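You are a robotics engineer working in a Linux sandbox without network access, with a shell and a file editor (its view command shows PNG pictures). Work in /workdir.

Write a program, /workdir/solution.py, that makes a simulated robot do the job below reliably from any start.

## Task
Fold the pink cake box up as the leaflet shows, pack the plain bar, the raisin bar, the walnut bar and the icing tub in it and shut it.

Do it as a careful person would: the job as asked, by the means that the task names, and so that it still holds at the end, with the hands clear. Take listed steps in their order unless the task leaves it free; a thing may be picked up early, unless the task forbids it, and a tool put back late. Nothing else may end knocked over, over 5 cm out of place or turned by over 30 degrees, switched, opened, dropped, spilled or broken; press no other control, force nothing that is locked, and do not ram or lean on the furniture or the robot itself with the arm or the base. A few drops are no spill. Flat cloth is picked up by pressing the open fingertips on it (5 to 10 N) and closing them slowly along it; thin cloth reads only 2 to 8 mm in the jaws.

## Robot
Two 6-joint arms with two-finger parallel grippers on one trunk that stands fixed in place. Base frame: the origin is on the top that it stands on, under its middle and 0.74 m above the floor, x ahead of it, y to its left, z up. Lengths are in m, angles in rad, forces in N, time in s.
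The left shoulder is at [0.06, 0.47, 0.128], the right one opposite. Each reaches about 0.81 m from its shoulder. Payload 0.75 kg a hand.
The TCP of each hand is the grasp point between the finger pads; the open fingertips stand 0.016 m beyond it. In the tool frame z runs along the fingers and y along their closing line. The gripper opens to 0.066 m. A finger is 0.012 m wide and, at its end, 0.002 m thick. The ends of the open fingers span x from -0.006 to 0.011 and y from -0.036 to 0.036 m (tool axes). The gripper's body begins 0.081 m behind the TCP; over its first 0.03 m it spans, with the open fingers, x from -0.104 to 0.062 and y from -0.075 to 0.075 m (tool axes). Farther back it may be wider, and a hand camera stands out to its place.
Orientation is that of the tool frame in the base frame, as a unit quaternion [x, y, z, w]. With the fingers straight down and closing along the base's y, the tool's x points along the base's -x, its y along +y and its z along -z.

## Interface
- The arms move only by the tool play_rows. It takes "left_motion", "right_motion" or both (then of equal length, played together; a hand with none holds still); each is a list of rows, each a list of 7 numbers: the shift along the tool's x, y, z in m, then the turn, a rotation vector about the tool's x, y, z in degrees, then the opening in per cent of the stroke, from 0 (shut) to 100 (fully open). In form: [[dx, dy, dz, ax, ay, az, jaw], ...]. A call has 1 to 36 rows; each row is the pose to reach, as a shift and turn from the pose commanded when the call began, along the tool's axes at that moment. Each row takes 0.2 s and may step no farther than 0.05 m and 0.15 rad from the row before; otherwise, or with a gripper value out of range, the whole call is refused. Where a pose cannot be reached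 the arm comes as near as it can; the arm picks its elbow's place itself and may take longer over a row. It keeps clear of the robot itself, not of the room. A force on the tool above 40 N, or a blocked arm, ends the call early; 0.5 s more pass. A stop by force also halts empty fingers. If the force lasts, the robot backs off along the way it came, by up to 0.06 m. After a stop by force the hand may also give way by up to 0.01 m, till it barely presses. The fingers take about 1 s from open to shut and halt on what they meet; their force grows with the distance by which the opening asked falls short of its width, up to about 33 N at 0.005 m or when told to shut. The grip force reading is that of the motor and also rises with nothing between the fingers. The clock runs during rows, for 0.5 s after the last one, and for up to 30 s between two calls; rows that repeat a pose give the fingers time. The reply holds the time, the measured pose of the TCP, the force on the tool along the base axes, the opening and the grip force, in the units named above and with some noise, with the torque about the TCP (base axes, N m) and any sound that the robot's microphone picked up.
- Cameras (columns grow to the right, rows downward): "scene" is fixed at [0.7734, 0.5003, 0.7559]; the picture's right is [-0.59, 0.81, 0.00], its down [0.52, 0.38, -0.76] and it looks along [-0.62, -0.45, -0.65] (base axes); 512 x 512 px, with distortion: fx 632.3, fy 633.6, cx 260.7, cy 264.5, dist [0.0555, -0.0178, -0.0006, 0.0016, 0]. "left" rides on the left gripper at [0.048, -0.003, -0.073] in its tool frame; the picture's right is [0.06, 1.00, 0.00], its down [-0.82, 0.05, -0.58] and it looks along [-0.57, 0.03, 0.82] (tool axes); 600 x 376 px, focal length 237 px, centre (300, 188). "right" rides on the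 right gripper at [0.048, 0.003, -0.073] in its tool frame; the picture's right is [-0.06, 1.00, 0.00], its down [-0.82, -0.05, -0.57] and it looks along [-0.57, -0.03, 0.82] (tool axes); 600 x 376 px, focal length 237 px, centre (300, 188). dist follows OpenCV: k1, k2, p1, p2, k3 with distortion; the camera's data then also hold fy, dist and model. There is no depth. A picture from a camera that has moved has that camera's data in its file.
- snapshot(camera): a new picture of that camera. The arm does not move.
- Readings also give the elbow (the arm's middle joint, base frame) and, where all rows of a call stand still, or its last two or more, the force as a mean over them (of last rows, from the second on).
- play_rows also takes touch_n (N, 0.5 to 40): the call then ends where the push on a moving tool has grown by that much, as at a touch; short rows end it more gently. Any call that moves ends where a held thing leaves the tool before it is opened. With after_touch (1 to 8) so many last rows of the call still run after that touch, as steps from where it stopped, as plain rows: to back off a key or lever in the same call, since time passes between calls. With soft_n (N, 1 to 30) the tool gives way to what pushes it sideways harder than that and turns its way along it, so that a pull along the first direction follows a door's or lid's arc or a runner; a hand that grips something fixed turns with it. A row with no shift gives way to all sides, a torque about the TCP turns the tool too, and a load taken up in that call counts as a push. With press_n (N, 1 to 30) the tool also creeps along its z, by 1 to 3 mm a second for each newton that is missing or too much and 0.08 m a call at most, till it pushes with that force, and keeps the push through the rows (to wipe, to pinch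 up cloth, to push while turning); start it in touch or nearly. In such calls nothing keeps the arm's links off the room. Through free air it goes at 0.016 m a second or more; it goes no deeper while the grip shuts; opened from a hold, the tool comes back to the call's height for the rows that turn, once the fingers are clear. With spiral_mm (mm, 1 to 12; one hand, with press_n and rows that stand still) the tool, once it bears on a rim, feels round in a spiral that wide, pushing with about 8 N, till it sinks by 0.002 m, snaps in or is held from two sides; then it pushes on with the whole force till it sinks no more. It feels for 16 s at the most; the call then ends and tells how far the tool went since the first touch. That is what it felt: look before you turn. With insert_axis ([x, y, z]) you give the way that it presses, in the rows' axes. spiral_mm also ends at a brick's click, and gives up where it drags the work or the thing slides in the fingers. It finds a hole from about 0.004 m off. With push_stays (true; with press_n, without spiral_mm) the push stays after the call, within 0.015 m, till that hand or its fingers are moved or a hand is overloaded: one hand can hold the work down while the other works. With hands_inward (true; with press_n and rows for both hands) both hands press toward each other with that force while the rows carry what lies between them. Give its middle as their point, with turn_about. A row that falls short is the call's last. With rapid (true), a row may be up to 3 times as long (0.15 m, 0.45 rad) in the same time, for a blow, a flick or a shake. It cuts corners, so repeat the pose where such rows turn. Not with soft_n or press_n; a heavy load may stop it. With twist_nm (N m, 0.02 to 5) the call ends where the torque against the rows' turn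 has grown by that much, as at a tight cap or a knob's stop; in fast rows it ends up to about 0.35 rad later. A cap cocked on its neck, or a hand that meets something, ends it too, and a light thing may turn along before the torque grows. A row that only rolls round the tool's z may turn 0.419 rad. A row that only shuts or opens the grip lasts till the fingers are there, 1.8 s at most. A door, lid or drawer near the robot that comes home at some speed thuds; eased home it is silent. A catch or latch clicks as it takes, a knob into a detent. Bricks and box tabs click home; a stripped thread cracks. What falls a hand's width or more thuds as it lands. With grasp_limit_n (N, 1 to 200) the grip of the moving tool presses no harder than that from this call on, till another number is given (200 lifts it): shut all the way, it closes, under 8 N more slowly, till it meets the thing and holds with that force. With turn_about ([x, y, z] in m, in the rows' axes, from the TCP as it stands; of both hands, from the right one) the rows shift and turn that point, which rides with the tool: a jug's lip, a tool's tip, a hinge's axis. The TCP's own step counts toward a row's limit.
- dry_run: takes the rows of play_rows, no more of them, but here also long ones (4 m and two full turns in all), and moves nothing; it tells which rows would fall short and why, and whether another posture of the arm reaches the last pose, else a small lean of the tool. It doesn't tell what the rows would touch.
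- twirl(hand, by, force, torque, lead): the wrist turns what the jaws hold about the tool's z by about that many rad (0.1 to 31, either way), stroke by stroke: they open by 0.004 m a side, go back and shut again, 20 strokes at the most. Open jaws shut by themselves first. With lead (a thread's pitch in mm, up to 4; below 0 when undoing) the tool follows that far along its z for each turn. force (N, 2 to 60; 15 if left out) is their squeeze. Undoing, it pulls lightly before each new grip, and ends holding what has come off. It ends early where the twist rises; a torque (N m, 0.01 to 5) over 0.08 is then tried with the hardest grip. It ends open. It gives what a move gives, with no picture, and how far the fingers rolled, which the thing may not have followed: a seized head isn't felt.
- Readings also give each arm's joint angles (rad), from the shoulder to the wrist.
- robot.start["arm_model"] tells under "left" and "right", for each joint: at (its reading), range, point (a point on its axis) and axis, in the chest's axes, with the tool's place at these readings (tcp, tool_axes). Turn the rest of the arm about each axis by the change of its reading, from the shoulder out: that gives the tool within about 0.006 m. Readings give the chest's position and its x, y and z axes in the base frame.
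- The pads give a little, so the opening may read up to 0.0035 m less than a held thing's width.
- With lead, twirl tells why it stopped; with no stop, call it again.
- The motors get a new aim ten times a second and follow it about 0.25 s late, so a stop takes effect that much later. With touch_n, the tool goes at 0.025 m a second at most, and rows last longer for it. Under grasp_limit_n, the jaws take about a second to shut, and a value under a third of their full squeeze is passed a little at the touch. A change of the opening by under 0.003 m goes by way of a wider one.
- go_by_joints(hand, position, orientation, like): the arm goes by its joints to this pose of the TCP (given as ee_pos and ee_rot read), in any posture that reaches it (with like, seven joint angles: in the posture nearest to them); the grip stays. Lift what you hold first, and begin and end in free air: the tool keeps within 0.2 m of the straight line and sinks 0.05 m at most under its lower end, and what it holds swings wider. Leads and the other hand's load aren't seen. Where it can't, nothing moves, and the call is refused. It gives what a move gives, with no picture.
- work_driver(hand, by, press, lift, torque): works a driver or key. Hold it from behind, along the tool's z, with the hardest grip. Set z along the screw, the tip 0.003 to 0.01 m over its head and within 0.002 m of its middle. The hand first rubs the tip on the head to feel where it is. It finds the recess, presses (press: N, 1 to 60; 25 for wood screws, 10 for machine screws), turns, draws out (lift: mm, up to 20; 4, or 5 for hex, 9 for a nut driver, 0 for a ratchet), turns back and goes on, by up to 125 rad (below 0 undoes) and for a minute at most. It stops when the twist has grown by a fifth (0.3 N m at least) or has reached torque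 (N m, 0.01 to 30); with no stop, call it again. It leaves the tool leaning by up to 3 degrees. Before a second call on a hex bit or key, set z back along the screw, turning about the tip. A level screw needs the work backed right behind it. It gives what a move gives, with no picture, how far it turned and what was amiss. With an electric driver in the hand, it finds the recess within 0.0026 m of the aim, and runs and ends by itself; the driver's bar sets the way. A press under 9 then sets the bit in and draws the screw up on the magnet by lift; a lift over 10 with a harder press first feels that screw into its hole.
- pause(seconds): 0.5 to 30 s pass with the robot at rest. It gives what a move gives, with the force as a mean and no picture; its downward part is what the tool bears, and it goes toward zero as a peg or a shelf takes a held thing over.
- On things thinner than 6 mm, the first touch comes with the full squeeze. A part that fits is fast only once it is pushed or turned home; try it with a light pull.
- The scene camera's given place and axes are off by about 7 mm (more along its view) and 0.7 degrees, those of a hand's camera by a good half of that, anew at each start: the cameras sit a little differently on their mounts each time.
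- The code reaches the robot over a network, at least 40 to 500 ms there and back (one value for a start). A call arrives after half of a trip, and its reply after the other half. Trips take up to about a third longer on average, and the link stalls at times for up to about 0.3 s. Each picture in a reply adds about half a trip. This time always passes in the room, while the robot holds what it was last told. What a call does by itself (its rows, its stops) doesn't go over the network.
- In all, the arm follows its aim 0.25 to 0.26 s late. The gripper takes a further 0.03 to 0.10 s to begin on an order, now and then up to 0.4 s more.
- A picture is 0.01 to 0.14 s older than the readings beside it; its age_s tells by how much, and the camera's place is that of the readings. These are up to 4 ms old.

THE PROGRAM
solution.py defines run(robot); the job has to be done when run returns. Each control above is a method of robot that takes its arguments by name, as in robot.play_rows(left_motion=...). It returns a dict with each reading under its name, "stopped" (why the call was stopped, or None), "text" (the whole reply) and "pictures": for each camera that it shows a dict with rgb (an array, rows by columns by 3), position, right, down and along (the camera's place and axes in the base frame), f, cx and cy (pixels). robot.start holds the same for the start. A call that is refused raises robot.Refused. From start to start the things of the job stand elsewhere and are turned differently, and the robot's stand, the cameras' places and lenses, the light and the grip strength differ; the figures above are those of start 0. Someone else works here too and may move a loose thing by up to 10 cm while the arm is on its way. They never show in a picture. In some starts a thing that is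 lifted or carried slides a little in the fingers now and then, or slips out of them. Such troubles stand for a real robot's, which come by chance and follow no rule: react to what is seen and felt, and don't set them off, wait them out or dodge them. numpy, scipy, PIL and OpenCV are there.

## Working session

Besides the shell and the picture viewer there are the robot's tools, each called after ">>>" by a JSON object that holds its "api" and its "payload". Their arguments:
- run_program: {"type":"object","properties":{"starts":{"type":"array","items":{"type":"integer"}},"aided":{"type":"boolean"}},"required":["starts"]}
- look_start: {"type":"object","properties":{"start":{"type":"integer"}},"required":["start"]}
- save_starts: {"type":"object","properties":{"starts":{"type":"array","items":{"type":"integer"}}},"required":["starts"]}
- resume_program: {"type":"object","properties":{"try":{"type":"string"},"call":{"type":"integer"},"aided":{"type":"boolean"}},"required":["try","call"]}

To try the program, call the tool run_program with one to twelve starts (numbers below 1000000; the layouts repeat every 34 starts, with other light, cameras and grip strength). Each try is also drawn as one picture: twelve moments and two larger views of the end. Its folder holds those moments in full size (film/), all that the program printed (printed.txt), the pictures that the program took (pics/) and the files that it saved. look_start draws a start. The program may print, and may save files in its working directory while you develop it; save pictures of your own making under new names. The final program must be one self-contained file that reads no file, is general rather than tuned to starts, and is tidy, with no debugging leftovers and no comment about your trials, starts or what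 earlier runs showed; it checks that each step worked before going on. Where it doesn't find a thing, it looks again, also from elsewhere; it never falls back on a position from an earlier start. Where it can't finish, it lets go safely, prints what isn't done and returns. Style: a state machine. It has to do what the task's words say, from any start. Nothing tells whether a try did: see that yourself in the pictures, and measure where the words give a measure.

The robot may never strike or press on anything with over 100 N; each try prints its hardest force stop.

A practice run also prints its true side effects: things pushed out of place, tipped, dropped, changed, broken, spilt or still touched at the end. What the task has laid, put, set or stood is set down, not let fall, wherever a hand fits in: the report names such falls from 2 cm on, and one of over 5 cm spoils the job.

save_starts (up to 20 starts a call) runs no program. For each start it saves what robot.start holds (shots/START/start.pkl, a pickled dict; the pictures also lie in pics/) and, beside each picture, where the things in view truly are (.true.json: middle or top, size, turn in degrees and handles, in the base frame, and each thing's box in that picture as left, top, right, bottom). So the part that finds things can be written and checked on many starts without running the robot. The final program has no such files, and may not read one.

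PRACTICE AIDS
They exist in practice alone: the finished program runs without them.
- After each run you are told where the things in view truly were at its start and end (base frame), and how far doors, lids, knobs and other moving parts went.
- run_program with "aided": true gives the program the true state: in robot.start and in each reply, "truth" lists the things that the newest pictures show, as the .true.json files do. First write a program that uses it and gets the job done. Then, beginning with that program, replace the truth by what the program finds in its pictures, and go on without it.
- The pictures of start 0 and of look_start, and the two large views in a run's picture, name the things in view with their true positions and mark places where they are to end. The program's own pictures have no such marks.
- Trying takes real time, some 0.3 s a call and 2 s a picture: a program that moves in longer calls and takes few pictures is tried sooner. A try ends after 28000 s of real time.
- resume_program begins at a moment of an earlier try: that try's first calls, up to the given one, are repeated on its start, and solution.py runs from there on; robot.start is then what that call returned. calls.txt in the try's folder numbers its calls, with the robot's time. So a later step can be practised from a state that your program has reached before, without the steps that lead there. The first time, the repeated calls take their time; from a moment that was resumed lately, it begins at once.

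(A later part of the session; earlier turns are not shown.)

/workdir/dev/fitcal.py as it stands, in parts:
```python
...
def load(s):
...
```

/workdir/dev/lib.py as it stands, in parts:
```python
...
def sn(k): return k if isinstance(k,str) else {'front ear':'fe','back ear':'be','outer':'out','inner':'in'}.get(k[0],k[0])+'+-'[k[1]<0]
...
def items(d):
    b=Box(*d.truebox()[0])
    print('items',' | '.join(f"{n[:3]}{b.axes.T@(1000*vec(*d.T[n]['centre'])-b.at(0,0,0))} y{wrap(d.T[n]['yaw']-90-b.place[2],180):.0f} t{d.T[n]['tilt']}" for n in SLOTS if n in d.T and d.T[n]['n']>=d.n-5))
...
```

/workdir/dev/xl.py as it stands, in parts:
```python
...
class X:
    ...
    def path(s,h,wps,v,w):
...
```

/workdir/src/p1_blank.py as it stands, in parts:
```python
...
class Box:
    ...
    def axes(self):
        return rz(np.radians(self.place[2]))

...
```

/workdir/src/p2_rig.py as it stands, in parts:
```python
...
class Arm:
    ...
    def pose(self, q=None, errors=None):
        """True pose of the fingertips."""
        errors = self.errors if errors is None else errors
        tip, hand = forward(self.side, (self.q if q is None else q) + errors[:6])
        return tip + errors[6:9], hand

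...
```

```bash
cd /workdir; cat src/p7_machine.py dev/lib.py dev/dry.py dev/t_dry.py; cat solution.py
```

```text
# ---------------------------------------------------------------- the state machine

LIFTING_PLACE = vec(-52, -100, 25)  # x from the table's edge, y, yaw: the lid is clear of the robot's pole
WORKING_PLACE = vec(-30, -95, 0)
PACKING_PLACE = vec(235, -2, 0)  # x from the robot
SIDE_NAMES = {LEFT: "left", RIGHT: "right"}


class Job(Steps):
    """Each state looks at what was last seen, and either makes one more attempt or names the next state."""

    def __init__(self, robot):
        super().__init__(robot)
        self.attempts = Counter()
        self.state = "start"
        self.states = {"start": self.state_start, "back wall": self.state_back_wall, "front wall": self.state_front_wall,
                       "ears": self.state_ears, "side walls": self.state_side_walls, "wings": self.state_wings,
                       "packing": self.state_packing, "shutting": self.state_shutting}

    def run(self):
        while self.state != "done":
            self.state = self.states[self.state]() or self.state

    def attempt(self, task, step, *arguments, limit=4):
        """Make one attempt at a task, then get the hands clear and look at what came of it."""
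        if self.attempts[task] >= limit:
            raise Failed(f"could not {task}")
        self.attempts[task] += 1
        try:
            step(*arguments)
        except (Setback, self.rig.robot.Refused) as trouble:
            print(f"Trying to {task}: {trouble}")
            self.retreat()
        self.observe()
        self.note(task, None)

    def short(self, hinge, angle, task):
        """Whether a crease is short of an angle; each repeated attempt lets a little more pass."""
        return self.box.angles[hinge] < angle - 2 * max(self.attempts[task] - 1, 0)

    def astray(self, goal, slack):
        """Whether the box lies off a place by more than a slack at the ends of its side flaps."""
        x, y, yaw = np.abs(self.box.place - goal)
        return x + 205 * sin(yaw) > slack or y > 12

    def locked(self, side):
        angles = self.box.angles
        return angles["outer", side] > 82 and angles["top", side] + angles["inner", side] > 168

    def line_up(self, place, slack):
        """Bring the box to a place at the table's edge; tells whether it was there already."""
        goal, task = place + vec(self.edge, 0, 0), f"line the box up for the {self.state}"
        if not self.astray(goal, slack + 1.5 * self.attempts[task]):
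            return True
        finished = [side for side in SIDES if self.locked(side)]
        self.attempt(task, *((self.slide_tray, finished[0]) if finished else (self.drag,)), goal, limit=7)
        return False

    def state_start(self):
        self.find()
        self.survey()
        return "back wall"

    def state_back_wall(self):
        task = "fold the back wall"
        if not self.short("back", 82, task):
            return "front wall"
        if self.line_up(LIFTING_PLACE, 12 if self.box.angles["back"] < 20 else 30):
            self.attempt(task, self.back_wall, 2 * (self.box.angles["back"] > 65))

    def state_front_wall(self):
        task = "fold the front wall"
        if not self.short("front", 84, task):
            return "ears"
        if self.line_up(WORKING_PLACE, 8):
            self.attempt(task, self.front_wall, 4 * (self.box.angles["front"] > 65))

    def state_ears(self):
        for side in SIDES:
            task = f"fold the {SIDE_NAMES[side]} ears"
            names = [name for name in ("front ear", "back ear") if self.short((name, side), 76, task)]
            if names:
                if self.line_up(WORKING_PLACE, 25):
                    self.attempt(task, self.ears, side, names, 3 * self.attempts[task])
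                return None
        return "side walls"

    def state_side_walls(self):
        for side in SIDES:
            if not self.locked(side):
                if self.box.angles["outer", side] > 25 or self.line_up(WORKING_PLACE, 9):
                    self.attempt(f"roll the {SIDE_NAMES[side]} wall", self.side_wall, side)
                return None
        return "wings"

    def at_packing_place(self):
        if not self.astray(PACKING_PLACE, 24):
            return True
        self.attempt("slide the tray to the things", self.slide_tray, LEFT, PACKING_PLACE, limit=7)
        return False

    def state_wings(self):
        for side in SIDES:
            task = f"fold the {SIDE_NAMES[side]} wing"
            if self.short(("wing", side), 86, task):
                if self.at_packing_place():
                    self.attempt(task, self.wing, side, 4 * (self.box.angles["wing", side] > 70))
                return None
        return "packing"

    def packed(self, name):
        if name not in self.things:
            return False
        x, y, _ = self.box.own(self.things[name][0])
        return abs(x) < 50 and abs(y) < 60

    def state_packing(self):
        for name in SLOTS:
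            if not self.packed(name):
                if self.at_packing_place():
                    self.attempt(f"pack the {name}", self.pack, name)
                return None
        return "shutting"

    def state_shutting(self):
        angles = self.box.angles
        if angles["lid"] > 84 and angles["tuck"] > 75:
            return "done"
        if angles["tuck"] < 30 or angles["lid"] < 5:
            if self.at_packing_place():
                self.attempt("crease the tuck", self.crease)
        else:
            self.attempt("shut the lid", self.shut)


def run(robot):
    Job(robot).run()
"""development: loads src/p*.py into one namespace"""
import glob,pickle,json,sys,os,time
for _f in sorted(glob.glob('/workdir/src/p[0-9]*.py')): exec(compile(open(_f).read(),_f,'exec'))
np.set_printoptions(precision=1,suppress=True,linewidth=170)
def overlay(view,box,name=None,col=(255,255,0)):
    im=cv2.resize(np.ascontiguousarray(view.rgb[...,::-1]),None,fx=2,fy=2,interpolation=cv2.INTER_CUBIC)
    for P in box.outlines().values():
        for a,b in zip(P,np.roll(P,-1,0)):
            Q=a+(b-a)*np.linspace(0,1,12)[:,None]; Q=Q[(Q-view.place)@view.axes[:,2]>15]
            if len(Q)>1: cv2.polylines(im,[np.round((view.project(Q)*2+.5)*8).astype(np.int32)],False,col,1,cv2.LINE_AA,3)
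    if name: cv2.imwrite(name,im)
    return im
TN={'front wall':'front','back wall':'back','lid':'lid','tuck flap':'tuck'}
for _n,_s in(('left',-1),('right',1)):
    for _a,_b in(('front ear','front ear'),('back ear','back ear'),('lid wing','wing'),('outer wall','outer'),('wall top','top'),('inner wall','inner')): TN[f'{_n} {_a}']=(_b,_s)
def sn(k): return k if isinstance(k,str) else {'front ear':'fe','back ear':'be','outer':'out','inner':'in'}.get(k[0],k[0])+'+-'[k[1]<0]
class Spy:
    """counts calls, keeps truth, saves the job's state for resuming"""
    def __init__(s,robot,resume=None):
        s.r=robot; s.start=robot.start; s.Refused=robot.Refused; s.n=0; s.T={}; s.states={}; s.log=[]; s.resume=resume; s.job=None; s.keep(robot.start)
    only=None
    def keep(s,r):
        for t in r.get('truth') or []: s.T[t['name'].replace('pink cake box ','')]=dict(t,n=s.n)
    def __getattr__(s,name):
        def call(**kw):
            s.n+=1; r=getattr(s.r,name)(**kw); s.keep(r)
            if r.get('stopped'): print(f'  STOP[{s.n}]',r['stopped'][:110])
            for k in r:
                if 'out of reach' in k: print(f'  SHORT[{s.n}]',k[:5],str(r[k])[:120])
                if 'sound' in k or 'heard' in k: print(f'  SOUND[{s.n}]',k,r[k])
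            if name=='snapshot':
                c=kw['camera']; cv2.imwrite(f'{s.n:03d}_{c}.png',r['pictures'][c]['rgb'][...,::-1])
            s.log.append((s.n,name,{k:v for k,v in r.items() if k not in('pictures','truth','text')},{c:{k:v for k,v in p.items() if k!='rgb'} for c,p in r.get('pictures',{}).items()},s.truebox() if s.T else None,{a.side:a.errors.copy() for a in s.job.arms.values()} if s.job else None,{k:dict(t) for k,t in s.T.items()} if name=='snapshot' else None,(s.job.box.place.copy(),dict(s.job.box.angles),s.job.state,s.job.edge) if s.job and s.job.box and name=='snapshot' else None))
            return r
        return call
    def attach(s,job):
        s.job=job
        if s.resume:
            st=pickle.load(open(f'/workdir/runs/{s.resume[0]}/state{s.resume[1]}.pkl','rb')); s.n=s.resume[1]
            s.T={**st['T'],**{k:dict(v,n=s.n) for k,v in s.T.items()}}
            for side,d in st['arms'].items(): job.arms[side].__dict__.update(d)
            for k,v in st['job'].items(): setattr(job,k,v)
            job.box=Box(*st['box'][0],st['box'][1]); job.rig.scene_pose=st['scene']
        return job
    def mark(s,tag='',quiet=False):
        j=s.job
        pickle.dump(dict(T=s.T,arms={k:dict(a.__dict__) for k,a in j.arms.items()},box=(j.box.place,j.box.angles),scene=j.rig.scene_pose,
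            job={k:v for k,v in j.__dict__.items() if k not in('rig','arms','box','sightings','pics','marks','states','talk') and not callable(v)}),open(f'state{s.n}.pkl','wb'))
        pickle.dump(s.log,open('log.pkl','wb')); quiet or print(f'MARK {s.n} {tag}')
    def truebox(s):
        b=s.T['pink cake box']; return vec(b['centre'][0]*1000,b['centre'][1]*1000,wrap(b['yaw']-90,180)),{TN[k]:t['now'] for k,t in s.T.items() if k in TN},b['tilt'],b['centre'][2]*1000
    def tr(s,tag='',every=False):
        p,A,tilt,z=s.truebox()
        print(f'[{s.n}] {tag} box{p}'+(f' tilt{tilt} z{z:.0f}' if tilt or z>1.5 else ''),' '.join(f"{sn(TN[k])}={t['now']:.0f}" for k,t in s.T.items() if k in TN and (t['n']==s.n or every and t['n']>=s.n-5) and abs(t['now'])>1.5 and (not s.only or sn(TN[k]).rstrip('+-') in s.only)))
    def st(s,arm,tag=''):
        b=s.job.box; p=b.axes.T@(arm.pose()[0]-b.at(0,0,0)); print(f'[{s.n}] {tag} {arm.name[0]} tip{p} F{b.axes.T@arm.force} w{arm.width:.0f}')
    def sync(s):
        p,A,_,_=s.truebox(); s.job.box=Box(*p,A); return s.job.box
class DevJob(Job):
    """aided: truth replaces what is seen"""
    def note(s,tag,*more):
        d=s.rig.robot
        if more and more[0] is None:
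            print('==',tag,s.attempts[tag],f"t={s.rig.reply['clock']:.0f}",end=' '); d.tr('',True)
            if 'pack' in tag: items(d)
            d.mark('',True); return
        more=[m for m in more if not isinstance(m,dict)]
        if more: print(tag,*more); return
        if s.pics: s.rig.look()
        if s.pics or s.talk: d.tr('  '+tag)
        for a in s.arms.values():
            if s.talk and a.pose()[0][2]<170 and np.abs(a.q-s.seen.get(a.side,0)).max()>.006: d.st(a,'   ')
            s.seen[a.side]=a.q
        if s.marks: d.mark('',True)
    pics=marks=talk=False; seen={}
    def survey(s):
        Job.survey(s); gauge(s.rig.robot,s); s.observe(); s.rig.robot.mark('surveyed')
    def observe(s):
        s.watch(); s.rig.robot.sync(); s.truth_things()
    def truth_things(s):
        d=s.rig.robot; s.things={n:item(d,n) for n in SLOTS if n in d.T}
    def glance(s): s.rig.look(); s.box.place=s.rig.robot.truebox()[0]
    def seek(s,name): Job.seek(s,name); s.truth_things()
    def spot(s,name): Job.spot(s,name); s.truth_things()
def gauge(d,j):
    off=j.box.place-d.truebox()[0]; print('gauge',off)
    for a in j.arms.values(): a.errors[6:8]-=off[:2]
    j.edge-=off[0]; d.sync()
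def begin(robot,resume=None):
    d=Spy(robot,resume); j=d.attach(DevJob(d)); return d,j,j.rig,j.arms[LEFT],j.arms[RIGHT]
def item(d,name):
    t=d.T[name]; return vec(t['centre'][0]*1000,t['centre'][1]*1000,t['foot_top_z'][0]*1000),(-90 if 'tub' in name else wrap(t['yaw']+90,180)-90)
def items(d):
    b=Box(*d.truebox()[0])
    print('items',' | '.join(f"{n[:3]}{b.axes.T@(1000*vec(*d.T[n]['centre'])-b.at(0,0,0))} y{wrap(d.T[n]['yaw']-90-b.place[2],180):.0f} t{d.T[n]['tilt']}" for n in SLOTS if n in d.T and d.T[n]['n']>=d.n-5))
def whole(robot,resume=None,cls=None,**opts):
    """runs the machine; prints go to out.txt, only a digest to the reply"""
    import traceback,contextlib
    with open('out.txt','w',buffering=1) as f, contextlib.redirect_stdout(f):
        d=Spy(robot,resume); j=d.attach((cls or DevJob)(d)); j.__dict__.update(opts); t0=time.time()
        try:
            if resume: j.observe()
            j.run(); end='DONE'
        except Exception as e: end='FAILED '+repr(e); traceback.print_exc(file=f)
        d.mark('end')
    print(end,j.state,{k:v for k,v in j.attempts.items() if v>1},f'real {time.time()-t0:.0f}s')
"""kinematic dry runs with clearances"""
from lib import *
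from scipy.spatial import cKDTree,ConvexHull
import model
def cloud(arm,q,jaw):
    ax,pl,tip,H=chain(arm.side,q); G={n:P@H.T+tip for n,P in model.gsurf(round(jaw/3)*3).items()}
    u=unit(pl[3]-pl[2]); F=np.column_stack([u,ax[4],np.cross(u,ax[4])]); G['fore']=FORE@F.T+pl[2]
    return G
FORE=model.surf(model.boxp((0,315),(-28,28),(-22,22)),12)
FLAT={n:model.surf(np.vstack([P-UP+s*.9*UP for s in(1,-1)]),3) for n,P in Box(0,0,0).outlines().items()}
def pancloud(box):
    return {sn(n):FLAT[n]@a.T+t for n,(a,t) in box.frames().items()}
class DryRig(Rig):
    held=2
    def __init__(s,job,edge=365):
        st={}
        for n in('left','right'): st.update({n+'_joint angles':[.2,-.45,0,1.75,0,1.7,0],n+'_force':[0,0,0],n+'_width':.066})
        s.arms={k:Arm(k,st) for k in SIDES}; s.job=job; s.edge=edge; s.scene_pose=None; s.reply={'stopped':None}; s.worst={}; s.calls=0; s.panels=True; s.quiet=False
    def note(s,k,v):
        if v<s.worst.get(k,(1e9,))[0]: s.worst[k]=(v,s.calls)
    def play(s,rows,free=True,**o):
        s.calls+=1; n=max(map(len,rows.values()))
        pc={k:cKDTree(v) for k,v in pancloud(s.job.box).items()} if s.panels else {}
        low={sn(k):P[:,2].max()<3 for k,P in s.job.box.outlines().items()}
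        for k in range(n):
            for a,own in rows.items():
                q,jaw=own[min(k,len(own)-1)]; t0,H0=forward(a.side,a.q); t1,H1=forward(a.side,q)
                s.note('step',50-np.linalg.norm(t1-t0)); s.note('dq',60-np.degrees(abs(q-a.q).max()))
                a.q=a.aim=a.told=q; a.jaw=jaw; a.width=jaw or s.held
                m=np.minimum(q-JOINT_RANGE[:,0],JOINT_RANGE[:,1]-q); s.note(f'{a.name[0]}.q{m.argmin()}',np.degrees(m.min())); s.note(a.name[0]+'.sing',abs(np.degrees(q[4])))
            if k%2 and k<n-1: continue
            C={a:cloud(a,a.q,a.jaw) for a in s.arms.values()}; A,B=C.values(); t=cKDTree(np.vstack(list(B.values())))
            for nm,P in A.items(): s.note('hands.'+nm,t.query(P,distance_upper_bound=60)[0].min())
            for a in rows:
                for nm,P in C[a].items():
                    tag=a.name[0]+'.'+nm
                    if nm[0]!='f' or nm=='fore' : s.note(tag+'/table',np.where(P[:,0]>s.edge,np.hypot(P[:,0]-s.edge,np.maximum(P[:,2],0)),P[:,2]).min())
                    s.note(tag+'/pole',(np.hypot(P[:,0],P[:,1])-np.where(P[:,2]<100,50,20)).min())
                    if nm!='fore':
                        sh=vec(60,470*a.side,128); u=rz(-a.side*a.q[0])@ry(a.q[1])@UP; t_=np.clip((P-sh)@u,0,300)
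                        s.note(a.name[0]+'.SELF',min(np.linalg.norm(P-sh-t_[:,None]*u,axis=1).min(),np.hypot(np.hypot(P[:,0]-60,P[:,1]-sh[1]),np.maximum(P[:,2]-128,0)).min())-110)
                    s.note(tag+'/items',np.hypot(np.maximum(150-P[:,1],0),np.maximum(P[:,2]-np.where(P[:,1]>185,31,10),0)).min())
                    if nm[0]!='f' or nm=='fore' or free:
                        for pn,t in pc.items():
                            if (P.min(0)>t.maxes+20).any() or (P.max(0)<t.mins-20).any(): continue
                            if nm[0]=='f' and nm!='fore' and low[pn]: continue
                            s.note(tag+'/'+pn,t.query(P,distance_upper_bound=20)[0].min())
    def settle(s,*a,**k): pass
    def press(s,rows,force): return s.play(rows,False)
    def swing(s,arm,goal,jaw=None): s.play({arm:arm.sweep(goal,jaw)})
    def pin(s,arm,force): pass
    def pause(s,t): pass
    def look(s,arm=None): return None
    def report(s,tag,lim=12):
        print(tag,' '.join(f'{k}={v[0]:.0f}@{v[1]}' for k,v in s.worst.items() if v[0]<(lim if not k.startswith(('hands','step')) else 25 if k[0]=='h' else 3))); s.worst={}
    def draw(s,name,views=((0,25),(-90,10),(0,90)),sc=1.0):
        b=s.job.box; o=b.at(0,0,0); G=[{n:(P@chain(a.side,a.q)[3].T+chain(a.side,a.q)[2]-o)@b.axes for n,P in model.grip(a.jaw).items()} for a in s.arms.values()]
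        A={n:(P-o)@b.axes for n,P in b.outlines().items()}
        im=np.hstack([model.draw(A,G,v,sc=sc,size=400,mid=(-20,0,70)) for v in views])
        if name: cv2.imwrite(f'/workdir/v/{name}.png',im)
        return im
class DrySpy:
    def __init__(s,j): s.j=j; s.n=0
    def tr(s,*a): pass
    def st(s,*a): pass
    def sync(s): pass
    def mark(s,tag=''): s.j.rig.report(tag)
class DryJob(Job):
    qs=False
    def glance(s): pass
    def seek(s,n): Job.seek(s,n); s.note('seek')
    def note(s,tag,A=None,*more):
        if isinstance(A,dict): s.box=s.box.bent(A)
        s.rig.report(tag+' '+' '.join(a.name[0]+str(np.degrees(a.q[3:]).round().astype(int).tolist()) for a in s.arms.values() if s.qs and a.pose()[0][2]<200))
        if tag in s.show: s.ims.append(s.rig.draw(None))
def dry(edge=352,angles=None,place=WORKING_PLACE,show=()):
    j=DryJob.__new__(DryJob); j.rig=DryRig(j,edge); j.arms=j.rig.arms; j.things={}; j.box=Box(*(place+(edge,0,0)),angles); j.edge=edge; j.show=show; j.ims=[]
    return j
def save(j): cv2.imwrite('/workdir/v/a.png',np.vstack(j.ims))
from dry import *
for edge in (305,352):
    print('EDGE',edge)
    j=dry(edge,None,LIFTING_PLACE)
    def do(f,*a): f(*a); j.note(f.__name__.upper()); j.watch(); j.note('  watch')
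    do(j.back_wall,0); do(j.back_wall,2); do(j.drag,WORKING_PLACE+(edge,0,0)); do(j.front_wall,0)
    for s in SIDES: do(j.ears,s,['front ear','back ear'],0)
    for s in SIDES: do(j.side_wall,s)
    do(j.slide_tray,LEFT,PACKING_PLACE)
    if edge>310: break
    for s in SIDES: do(j.wing,s,0)
    do(j.wing,LEFT,0)
    j.things={'plain bar':(vec(284,305,10),-80),'raisin bar':(vec(170,261,10),-121),'walnut bar':(vec(64,300,10),-86),'icing tub':(vec(57,318,10),-90)}
    for n in SLOTS: j.rig.held=45 if 'tub' in n else 39; do(j.pack,n)
    do(j.crease); do(j.shut)
import sys; sys.path.insert(0,'/workdir/dev')
from lib import *
def run(robot): whole(robot,talk=True)
```

```bash
cd /workdir; ls runs | tail -5; grep -vE "^\[[0-9]+\]     " runs/043_start7/out.txt | cut -c1-190 | head -60; grep -A3 -E "overbent" runs/043_start*/out.txt | cut -c1-160 | head -50
```

```text
041_start12
042_start12
043_start1
043_start29
043_start7
survey [1.4 1.  0.9 1.8 1.2 0.5 0.9 0.9 1.5 0.7 1.  1.2 2.7 1.4 1.7 1. ] [ 0.2  0.4 -0.1  0.6  0.8  0.6 -0.1  0.8] 357.5
gauge [ 4.4 -0.5 -0.4]
MARK 42 surveyed
== line the box up for the back wall 1 t=147 [64]  box[ 286. -105.   16.] 
== line the box up for the back wall 2 t=188 [83]  box[ 299. -104.   23.] 
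[87]   seesaw box[ 301. -104.   22.] tilt15 z15 
[101]   held box[ 296. -102.   21.] front=2 back=15 be-=17 wing-=6
[103]   gripped box[294. -98.  15.] back=82 lid=-6 be-=4 wing-=8
[110]   overbent box[303. -96.  20.] back=154 lid=-75 be-=-42
== fold the back wall 1 t=286 [121]  box[303. -96.  20.] back=84 lid=-37 be-=-22
== line the box up for the front wall 1 t=332 [142]  box[319. -89.   1.] be+=-27 back=82 lid=-40 be-=-22
[160]   overbent box[317. -92.  -1.] fe+=-25 be+=-27 front=150 back=82 fe-=-25
== fold the front wall 1 t=401 [170]  box[317. -92.  -1.] fe+=-19 back=82 lid=-40 fe-=-19 be-=-22
[182]   swept box[317. -93.  -1.] fe+=-19 be+=-26 front=89 back=82 fe-=157
[195]   swept box[316. -93.  -1.] fe+=-19 be+=-26 front=87 back=81 fe-=90 be-=153 wing-=5
== fold the right ears 1 t=472 [205]  box[316. -93.  -2.] fe+=-19 be+=-26 back=83 lid=-42 fe-=90 be-=88
[215]   swept box[316. -93.  -2.] fe+=150 front=87 back=83 fe-=90 be-=88
[226]   swept box[319. -96.  -2.] fe+=89 be+=157 front=88 back=72 fe-=90 be-=88
== fold the left ears 1 t=540 [236]  box[319. -96.  -2.] fe+=89 be+=89 back=71 lid=-43 fe-=90 be-=88
== line the box up for the side walls 1 t=580 [255]  box[322. -93.  -1.] fe+=89 be+=89 back=71 lid=-43 fe-=90 be-=88
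[273]   level box[322. -93.  -1.] fe+=89 be+=89 front=88 back=72 out-=90 fe-=90 in-=80 top-=15 be-=92
[280]   pinched box[322. -92.  -1.] be+=89 front=88 back=79 out-=90 fe-=90 in-=122 top-=38 be-=90
== roll the right wall 1 t=647 [288]  box[319. -68.   1.] fe+=88 be+=88 lid=-43 out-=52 fe-=89 in-=68 top-=17 be-=88
[302]   level box[320. -68.   1.] fe+=88 be+=88 front=88 back=87 out-=73 fe-=89 in-=73 top-=40 be-=125
  STOP[306] stopped in row 1 (right hand): the force on the tool passed its limit at 41 N (the readings are from after the
Trying to roll the right wall: stopped in row 1 (right hand): the force on the tool passed its limit at 41 N (the readings are from after the stop); the commanded pose is now the measured on
== roll the right wall 2 t=699 [316]  box[320. -68.   1.] fe+=88 be+=88 lid=-43 out-=52 fe-=89 in-=69 top-=26 be-=88
  STOP[331] stopped in row 2 (right hand): the force on the tool passed its limit at 41 N (the readings are from after the
Trying to roll the right wall: stopped in row 2 (right hand): the force on the tool passed its limit at 41 N (the readings are from after the stop); the commanded pose is now the measured on
== roll the right wall 3 t=744 [341]  box[319. -63.   1.] fe+=88 be+=88 lid=-43 out-=51 fe-=90 in-=68 top-=26 be-=88
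[358]   level box[320. -63.   1.] fe+=88 be+=88 front=88 back=85 out-=63 fe-=91 in-=77 top-=38 be-=111
  STOP[361] stopped in row 1 (right hand): the force on the tool passed its limit at 40 N (the readings are from after the
Trying to roll the right wall: stopped in row 1 (right hand): the force on the tool passed its limit at 40 N (the readings are from after the stop); the commanded pose is now the measured on
== roll the right wall 4 t=795 [371]  box[320. -59.   2.] fe+=88 be+=88 lid=-43 out-=52 fe-=90 in-=69 top-=26 be-=86
Traceback (most recent call last):
  File "/workdir/dev/lib.py", line 103, in whole
    j.run(); end='DONE'
    ~~~~~^^
  File "/workdir/src/p7_machine.py", line 24, in run
    self.state = self.states[self.state]() or self.state
                 ~~~~~~~~~~~~~~~~~~~~~~~^^
  File "/workdir/src/p7_machine.py", line 94, in state_side_walls
    self.attempt(f"roll the {SIDE_NAMES[side]} wall", self.side_wall, side)
    ~~~~~~~~~~~~^^^^^^^^^^^^^^^^^^^^^^^^^^^^^^^^^^^^^^^^^^^^^^^^^^^^^^^^^^^
  File "/workdir/src/p7_machine.py", line 29, in attempt
    raise Failed(f"could not {task}")
lib.Failed: could not roll the right wall
MARK 371 end
runs/043_start1/out.txt:[110]   overbent box[303. -87.  17.] be-=-42 back=154 wing-=4 lid=-78
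runs/043_start1/out.txt-[110]     r tip[ -7.8 -80.1  49.3] F[-6.8 -7.1  7.9] w2
runs/043_start1/out.txt-[110]     l tip[ 36.  -17.2   4.6] F[ 3.   4.2 20.8] w0
runs/043_start1/out.txt-== fold the back wall 1 t=299 [121]  box[302. -87.  17.] be-=-22 back=83 lid=-40
--
runs/043_start1/out.txt:[176]   overbent box[322. -95.   0.] fe-=-27 front=150 back=82 fe+=-27 be+=-26
runs/043_start1/out.txt-[176]     r tip[ 23.8 -15.2  25.9] F[ 4.  -0.9  9.8] w0
runs/043_start1/out.txt-[176]     l tip[-20.   52.2   4.9] F[ 0.7  0.5 15.6] w0
runs/043_start1/out.txt-== fold the front wall 1 t=461 [186]  box[322. -95.   0.] fe-=-22 be-=-22 back=82 fe+=-22 lid=-41
--
runs/043_start29/out.txt:[110]   overbent box[313. -81.  20.] back=153 lid=-80 be-=-36 wing-=2
runs/043_start29/out.txt-[110]     r tip[ -7.8 -81.6  49. ] F[-3.1 -6.   2.4] w2
runs/043_start29/out.txt-[110]     l tip[ 34.9 -14.8   5. ] F[ 3.6  4.9 22.1] w0
runs/043_start29/out.txt-== fold the back wall 1 t=285 [121]  box[313. -82.  20.] back=81 lid=-40 be-=-18
--
runs/043_start29/out.txt:[161]   overbent box[303. -96.  25.] back=156 lid=-72 be-=-36
runs/043_start29/out.txt-[161]     r tip[-11.4 -69.8  50.4] F[-8.8 -3.6 20.8] w1
runs/043_start29/out.txt-[161]     l tip[28.5 -9.1  5.6] F[ 1.7  2.4 22.1] w0
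runs/043_start29/out.txt-== fold the back wall 2 t=414 [172]  box[303. -96.  25.] back=85 lid=-31 be-=-19
--
runs/043_start29/out.txt:[207]   overbent box[320. -96.  -3.] be+=-29 fe+=-21 back=82 front=148 fe-=-21
runs/043_start29/out.txt-[207]     r tip[ 24.4 -15.   25.8] F[ 5.9  0.1 10. ] w0
runs/043_start29/out.txt-[207]     l tip[-18.7  53.9   4.8] F[-0.1 -0.2 15.8] w0
runs/043_start29/out.txt-== fold the front wall 1 t=525 [217]  box[320. -97.  -3.] be+=-29 fe+=-13 back=82 lid=-34 fe-=-13 be-=-19
--
runs/043_start7/out.txt:[110]   overbent box[303. -96.  20.] back=154 lid=-75 be-=-42
runs/043_start7/out.txt-[110]     r tip[ -6.  -79.8  51.4] F[-7.3 -8.5 19.8] w1
runs/043_start7/out.txt-[110]     l tip[ 38.8 -10.5   5.1] F[ 3.   3.9 22.3] w0
runs/043_start7/out.txt-== fold the back wall 1 t=286 [121]  box[303. -96.  20.] back=84 lid=-37 be-=-22
--
runs/043_start7/out.txt:[160]   overbent box[317. -92.  -1.] fe+=-25 be+=-27 front=150 back=82 fe-=-25
runs/043_start7/out.txt-[160]     r tip[ 24.2 -14.6  25. ] F[ 6.2 -0.5 10. ] w0
runs/043_start7/out.txt-[160]     l tip[-19.7  54.6   4.8] F[-0.3 -0.9 16.4] w0
runs/043_start7/out.txt-== fold the front wall 1 t=401 [170]  box[317. -92.  -1.] fe+=-19 back=82 lid=-40 fe-=-19 be-=-22
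```

```bash
cd /workdir; cat > /tmp/h.py <<'EOF'
import sys; sys.path.insert(0,'/workdir/dev')
from lib import *
L=pickle.load(open(f'/workdir/runs/{sys.argv[1]}/log.pkl','rb')); a,b=int(sys.argv[2]),int(sys.argv[3]); side=int(sys.argv[4]); keys=sys.argv[5:]
for n,name,r,cams,tb,err,_,_ in L:
    if a<=n<=b and tb:
        arm=Arm(side,r); arm.errors=err[side]; B=Box(*tb[0])
        print(n,name[:5],f"t{r['clock']:.0f}",'tip',B.own(arm.pose()[0]),'F',B.axes.T@arm.force,f'w{arm.width:.0f}',tb[0],' '.join(f'{sn(k)}={v:.0f}' for k,v in tb[1].items() if sn(k) in keys))
EOF
python3 /tmp/h.py 043_start7 80 121 -1 back lid be- be+; cat runs/043_start7/calls.txt | head -5; ls runs/043_start7 | head -30
```

```text
80 play_ t183 tip [ -34.2 -161.8  206.5] F [ 0.4 -1.   1.7] w66 [ 299. -104.   23.] be+=0 back=-0 lid=0 be-=0
1 4.1 s play_rows
2 4.2 s snapshot
3 8.3 s play_rows
4 8.4 s snapshot
5 10.7 s play_rows
002_scene.png
004_right.png
006_right.png
008_right.png
010_right.png
012_right.png
014_right.png
016_right.png
018_right.png
021_left.png
023_left.png
025_left.png
027_left.png
029_left.png
031_left.png
033_left.png
035_left.png
038_scene.png
040_right.png
041_left.png
060_scene.png
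062_right.png
063_left.png
079_scene.png
081_right.png
082_left.png
101_scene.png
117_scene.png
119_right.png
120_left.pngTraceback (most recent call last):
  File "/tmp/h.py", line 6, in <module>
    arm=Arm(side,r); arm.errors=err[side]; B=Box(*tb[0])
  File "/workdir/src/p2_rig.py", line 48, in __init__
    self.read(reading)
    ~~~~~~~~~^^^^^^^^^
  File "/workdir/src/p2_rig.py", line 52, in read
    self.q = np.delete(reading[self.name + "_joint angles"], 2)
                       ~~~~~~~^^^^^^^^^^^^^^^^^^^^^^^^^^^^^
KeyError: 'right_joint angles'
```

```bash
cd /workdir; sed -i 's/if a<=n<=b and tb:/if a<=n<=b and tb and name!="snapshot":/' /tmp/h.py; cp /tmp/h.py dev/h.py; python3 dev/h.py 043_start7 99 116 -1 back lid be- | cut -c1-150;  python3 dev/h.py 043_start7 148 163 -1 front fe- | cut -c1-150; python3 dev/h.py 043_start7 219 229 1 back be+ | cut -c1-150
```

```text
99 play_ t218 tip [-104.6  -74.1   27.7] F [ 1.7  0.3 -1.5] w60 [ 297. -101.   21.] back=2 lid=-1 be-=13
100 play_ t221 tip [-102.6  -73.5   27.4] F [ 1.8  0.3 -3. ] w60 [ 296. -102.   21.] back=15 lid=-0 be-=17
102 play_ t225 tip [-54.7 -81.   88.8] F [-1.9 -0.4 -3.5] w60 [294. -98.  15.] back=76 lid=3 be-=4
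103 play_ t228 tip [-74.8 -82.5  82.2] F [ 1.2 -1.6  0.1] w1 [294. -98.  15.] back=82 lid=-6 be-=4
104 play_ t232 tip [-16.5 -83.1  55.9] F [-14.7 -11.4  19.9] w2 [302. -97.  20.] back=149 lid=-70 be-=-22
105 play_ t232 tip [-15.  -83.   52.4] F [-12.3 -10.2  17.9] w2 [302. -97.  20.] back=153 lid=-75 be-=-35
106 pause t240 tip [-14.1 -82.9  51. ] F [-10.2  -8.1  16.1] w2 [303. -97.  20.] back=154 lid=-76 be-=-42
107 play_ t241 tip [-14.1 -82.9  51. ] F [-9.9 -9.  17.5] w2 [303. -97.  20.] back=154 lid=-76 be-=-42
108 pause t248 tip [-13.7 -82.2  51.3] F [-8.4 -8.4 16.9] w1 [303. -97.  20.] back=154 lid=-76 be-=-42
109 play_ t249 tip [-13.8 -82.2  50.9] F [-10.4  -9.5  20.2] w1 [303. -97.  20.] back=154 lid=-76 be-=-42
110 pause t256 tip [-13.3 -83.1  51.4] F [-7.2 -8.7 19.8] w1 [303. -96.  20.] back=154 lid=-75 be-=-42
111 play_ t260 tip [-75.7 -74.4  82.5] F [ 2.8  0.1 -1.8] w44 [303. -96.  20.] back=86 lid=-37 be-=-22
112 play_ t264 tip [ -72.8 -153.7  213.3] F [-0.1  0.  -2.2] w44 [303. -96.  20.] back=84 lid=-37 be-=-22
113 play_ t268 tip [ -72.7 -153.9  214.6] F [ 1.1 -0.2 -1.4] w44 [303. -96.  20.] back=84 lid=-37 be-=-22
114 go_by t272 tip [-118.7 -299.8  286.7] F [-2.1  0.3 -2.5] w44 [303. -96.  20.] back=84 lid=-37 be-=-22
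115 play_ t273 tip [-117.8 -298.2  290.2] F [-0.6 -1.1 -3.3] w44 [303. -96.  20.] back=84 lid=-37 be-=-22
116 play_ t277 tip [-117.4 -299.8  291.7] F [ 0.5  0.9 -0.4] w66 [303. -96.  20.] back=84 lid=-37 be-=-22
148 play_ t349 tip [133.8 -14.9 -20.5] F [-3.1 -2.3  0.4] w0 [320. -90.   1.] front=1 fe-=0
149 play_ t350 tip [134.  -13.5 -20.4] F [-3.9 -2.   0.1] w0 [320. -90.   1.] front=1 fe-=0
150 play_ t351 tip [134.3 -13.3 -20.2] F [ 8.1  4.1 -2.1] w0 [320. -90.   1.] front=1 fe-=0
151 play_ t352 tip [133.5 -13.8 -16.5] F [ 4.1  1.9 -1.7] w0 [320. -90.   1.] front=1 fe-=0
152 play_ t356 tip [ 88.7 -13.8  47.1] F [ 8.   3.3 -0.2] w0 [317. -92.  -1.] front=63 fe-=0
153 play_ t357 tip [ 76.8 -13.7  47.4] F [8.1 2.1 0.3] w0 [317. -92.  -1.] front=76 fe-=0
154 play_ t358 tip [ 57.1 -10.5  45.1] F [ 6.5  3.4 -0.4] w0 [317. -92.  -1.] front=100 fe-=0
155 play_ t359 tip [ 43.6 -10.5  41.4] F [6.6 2.1 0.3] w0 [317. -92.  -1.] front=117 fe-=0
156 play_ t360 tip [ 34.4 -10.5  34.9] F [6.  2.5 0.7] w0 [317. -92.  -1.] front=131 fe-=0
157 play_ t361 tip [ 31.1 -10.7  31.1] F [6.3 2.9 2.5] w0 [317. -92.  -1.] front=139 fe-=-2
158 play_ t362 tip [ 28.6 -11.   28.6] F [7.9 3.7 4.2] w0 [317. -92.  -1.] front=143 fe-=-9
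159 play_ t362 tip [ 27.4 -10.2  27. ] F [ 7.  -1.   8.4] w0 [317. -92.  -1.] front=147 fe-=-17
160 play_ t363 tip [ 26.6 -10.7  25. ] F [ 6.2 -0.3 10. ] w0 [317. -92.  -1.] front=150 fe-=-25
161 pause t379 tip [ 24.7 -10.4  24.1] F [ 4.2 -0.3  5.8] w0 [317. -92.  -1.] front=152 fe-=-39
162 play_ t382 tip [76.8 -8.6 48.5] F [-4.7 -1.8  0. ] w0 [317. -92.  -1.] front=91 fe-=-19
163 play_ t384 tip [108.1 -38.  129.3] F [-0.   0.4 -2.4] w0 [317. -92.  -1.] front=91 fe-=-19
219 play_ t505 tip [-109.5  144.7   95.2] F [ 2.7 -2.1 -1. ] w0 [316. -93.  -2.] be+=-26 back=83
220 play_ t506 tip [-113.2  138.5   22.4] F [0.6 0.7 1.6] w0 [316. -93.  -2.] be+=-26 back=83
221 play_ t507 tip [-111.7  135.8   23. ] F [-2.   1.9  1.6] w0 [316. -93.  -2.] be+=-26 back=83
222 play_ t511 tip [-53.7  89.5  26.3] F [-2.   3.4  1.6] w47 [319. -96.  -2.] be+=118 back=87
223 play_ t512 tip [-54.4  84.1  25.2] F [-1.9  3.6  0.7] w40 [319. -96.  -2.] be+=125 back=84
224 play_ t513 tip [-57.4  77.6  25.4] F [-1.5  2.6  1.2] w31 [319. -96.  -2.] be+=139 back=80
225 play_ t514 tip [-58.   74.4  25.3] F [0.1 3.  2.5] w27 [319. -96.  -2.] be+=147 back=81
226 play_ t516 tip [-66.2  73.7  20.1] F [ 1.6 -0.9  0.4] w26 [319. -96.  -2.] be+=157 back=72
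227 pause t518 tip [-66.5  74.2  19.4] F [ 2.7 -0.5  1.2] w26 [319. -96.  -2.] be+=157 back=72
228 play_ t520 tip [-46.  105.4  25.8] F [ 3.2 -2.3 -2.3] w45 [319. -96.  -2.] be+=90 back=71
229 play_ t522 tip [-48.4 154.5 102.3] F [ 1.4 -0.9 -2.1] w45 [319. -96.  -2.] be+=89 back=71
```

```bash
cd /workdir; python3 dev/h.py 043_start7 84 111 1 back lid | cut -c1-150; python3 dev/h.py 043_start29 96 106 1 back lid | cut -c1-150
```

```text
84 play_ t192 tip [ 99.1 -50.6  76.8] F [-2.7  7.2  0.2] w0 [ 299. -104.   23.] back=-0 lid=0
85 play_ t194 tip [105.9 -71.5  10.8] F [-1.4  8.3  0.6] w0 [ 299. -104.   23.] back=-0 lid=0
86 play_ t195 tip [101.4 -72.6   9.6] F [-1.5  7.7  0.6] w0 [ 299. -104.   23.] back=-0 lid=0
87 play_ t198 tip [ 99.2 -69.  -11.7] F [ 0.2 -1.1  2.1] w0 [ 301. -104.   22.] back=-1 lid=0
88 go_by t202 tip [ 98.1 -67.8 -16. ] F [0.  0.3 1.8] w0 [ 302. -104.   22.] back=-1 lid=-0
89 play_ t203 tip [ 98.1 -67.8 -16. ] F [-0.5  0.1  1.7] w0 [ 302. -104.   22.] back=-1 lid=-0
90 play_ t206 tip [ 98.1 -68.2 -15.7] F [-0.5  0.5  1.5] w0 [ 302. -104.   22.] back=-1 lid=-0
91 play_ t207 tip [ 98.1 -68.2 -15.7] F [0.5 0.7 1. ] w0 [ 302. -104.   22.] back=-1 lid=-0
92 play_ t208 tip [ 97.6 -68.5 -17.2] F [-1.   0.8  1.1] w0 [ 302. -103.   22.] back=-1 lid=-0
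93 play_ t209 tip [ 96.7 -68.2 -17.2] F [-0.4  0.4  2.2] w0 [ 303. -103.   22.] back=-1 lid=-0
94 play_ t211 tip [101.6 -71.9  34.7] F [ 0.2 -0.9 -2.1] w0 [ 297. -100.   22.] back=-1 lid=-1
95 play_ t213 tip [ 27.8   4.2 110.7] F [ 2.  -5.7  0.8] w0 [ 297. -100.   22.] back=-1 lid=-1
96 play_ t215 tip [ 29.9 -11.9  12.8] F [-0.9  4.6  1.1] w0 [ 297. -101.   22.] back=-0 lid=-1
97 play_ t216 tip [ 30.3 -12.9   9.2] F [-0.9  5.3  1.5] w0 [ 297. -101.   21.] back=1 lid=-1
98 play_ t217 tip [ 29.4 -13.7   9.4] F [-0.5  5.   1.2] w0 [ 297. -101.   21.] back=1 lid=-1
99 play_ t218 tip [ 29.2 -13.    8.1] F [ 0.6 -2.5  3.3] w0 [ 297. -101.   21.] back=2 lid=-1
100 play_ t221 tip [ 30.2 -12.5   5.6] F [ 0.9 -1.8 18.9] w0 [ 296. -102.   21.] back=15 lid=-0
102 play_ t225 tip [ 31.5 -13.7   5.8] F [-0.2  0.5 19.7] w0 [294. -98.  15.] back=76 lid=3
103 play_ t228 tip [ 31.6 -14.1   6.1] F [-0.6  0.8 21.7] w0 [294. -98.  15.] back=82 lid=-6
104 play_ t232 tip [ 30.4 -13.9   5.8] F [ 3.7  1.5 22.4] w0 [302. -97.  20.] back=149 lid=-70
105 play_ t232 tip [ 31.5 -13.8   6. ] F [ 3.5  1.6 21.6] w0 [302. -97.  20.] back=153 lid=-75
106 pause t240 tip [ 30.4 -12.9   5.2] F [ 3.8  1.5 23. ] w0 [303. -97.  20.] back=154 lid=-76
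107 play_ t241 tip [ 30.5 -13.2   6.5] F [ 3.4  2.6 21.3] w0 [303. -97.  20.] back=154 lid=-76
108 pause t248 tip [ 30.8 -12.6   5.9] F [ 2.5  3.3 21.9] w0 [303. -97.  20.] back=154 lid=-76
109 play_ t249 tip [ 30.8 -12.6   5.9] F [ 2.6  3.2 22.8] w0 [303. -97.  20.] back=154 lid=-76
110 pause t256 tip [ 30.3 -13.    5.1] F [ 2.9  3.9 22.3] w0 [303. -96.  20.] back=154 lid=-75
111 play_ t260 tip [ 30.8 -13.4   5.6] F [ 1.4  5.8 19.4] w0 [303. -96.  20.] back=86 lid=-37
96 play_ t213 tip [ 20.9   1.6 110.5] F [ 1.5 -5.4  0. ] w0 [305. -89.  22.] back=-1 lid=-0
97 play_ t216 tip [ 23.4 -16.4  12.5] F [-1.7  4.8  0.8] w0 [305. -89.  22.] back=-1 lid=-0
98 play_ t216 tip [ 23.3 -17.9  10.5] F [-0.3  3.7  1.6] w0 [306. -90.  21.] back=0 lid=-0
99 play_ t218 tip [ 23.9 -17.9   8.5] F [-0.6  0.6  2.9] w0 [304. -89.  21.] back=0 lid=-0
100 play_ t220 tip [ 23.5 -17.3   5.6] F [ 1.3 -0.6 20.4] w0 [304. -89.  21.] back=11 lid=-0
102 play_ t225 tip [ 24.7 -19.1   5.5] F [-0.4 -0.7 18.1] w0 [301. -84.  12.] back=78 lid=2
103 play_ t227 tip [ 24.7 -18.9   5. ] F [ 0.6  1.9 21.2] w0 [301. -84.  12.] back=86 lid=-9
104 play_ t231 tip [ 23.7 -18.9   5. ] F [ 4.   5.9 22.6] w0 [313. -81.  19.] back=148 lid=-76
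105 play_ t232 tip [ 24.3 -18.8   5. ] F [ 3.5  3.2 23.3] w0 [313. -81.  19.] back=152 lid=-80
106 pause t240 tip [ 24.4 -18.8   5.7] F [ 3.9  4.9 22.5] w0 [313. -81.  19.] back=153 lid=-81
```

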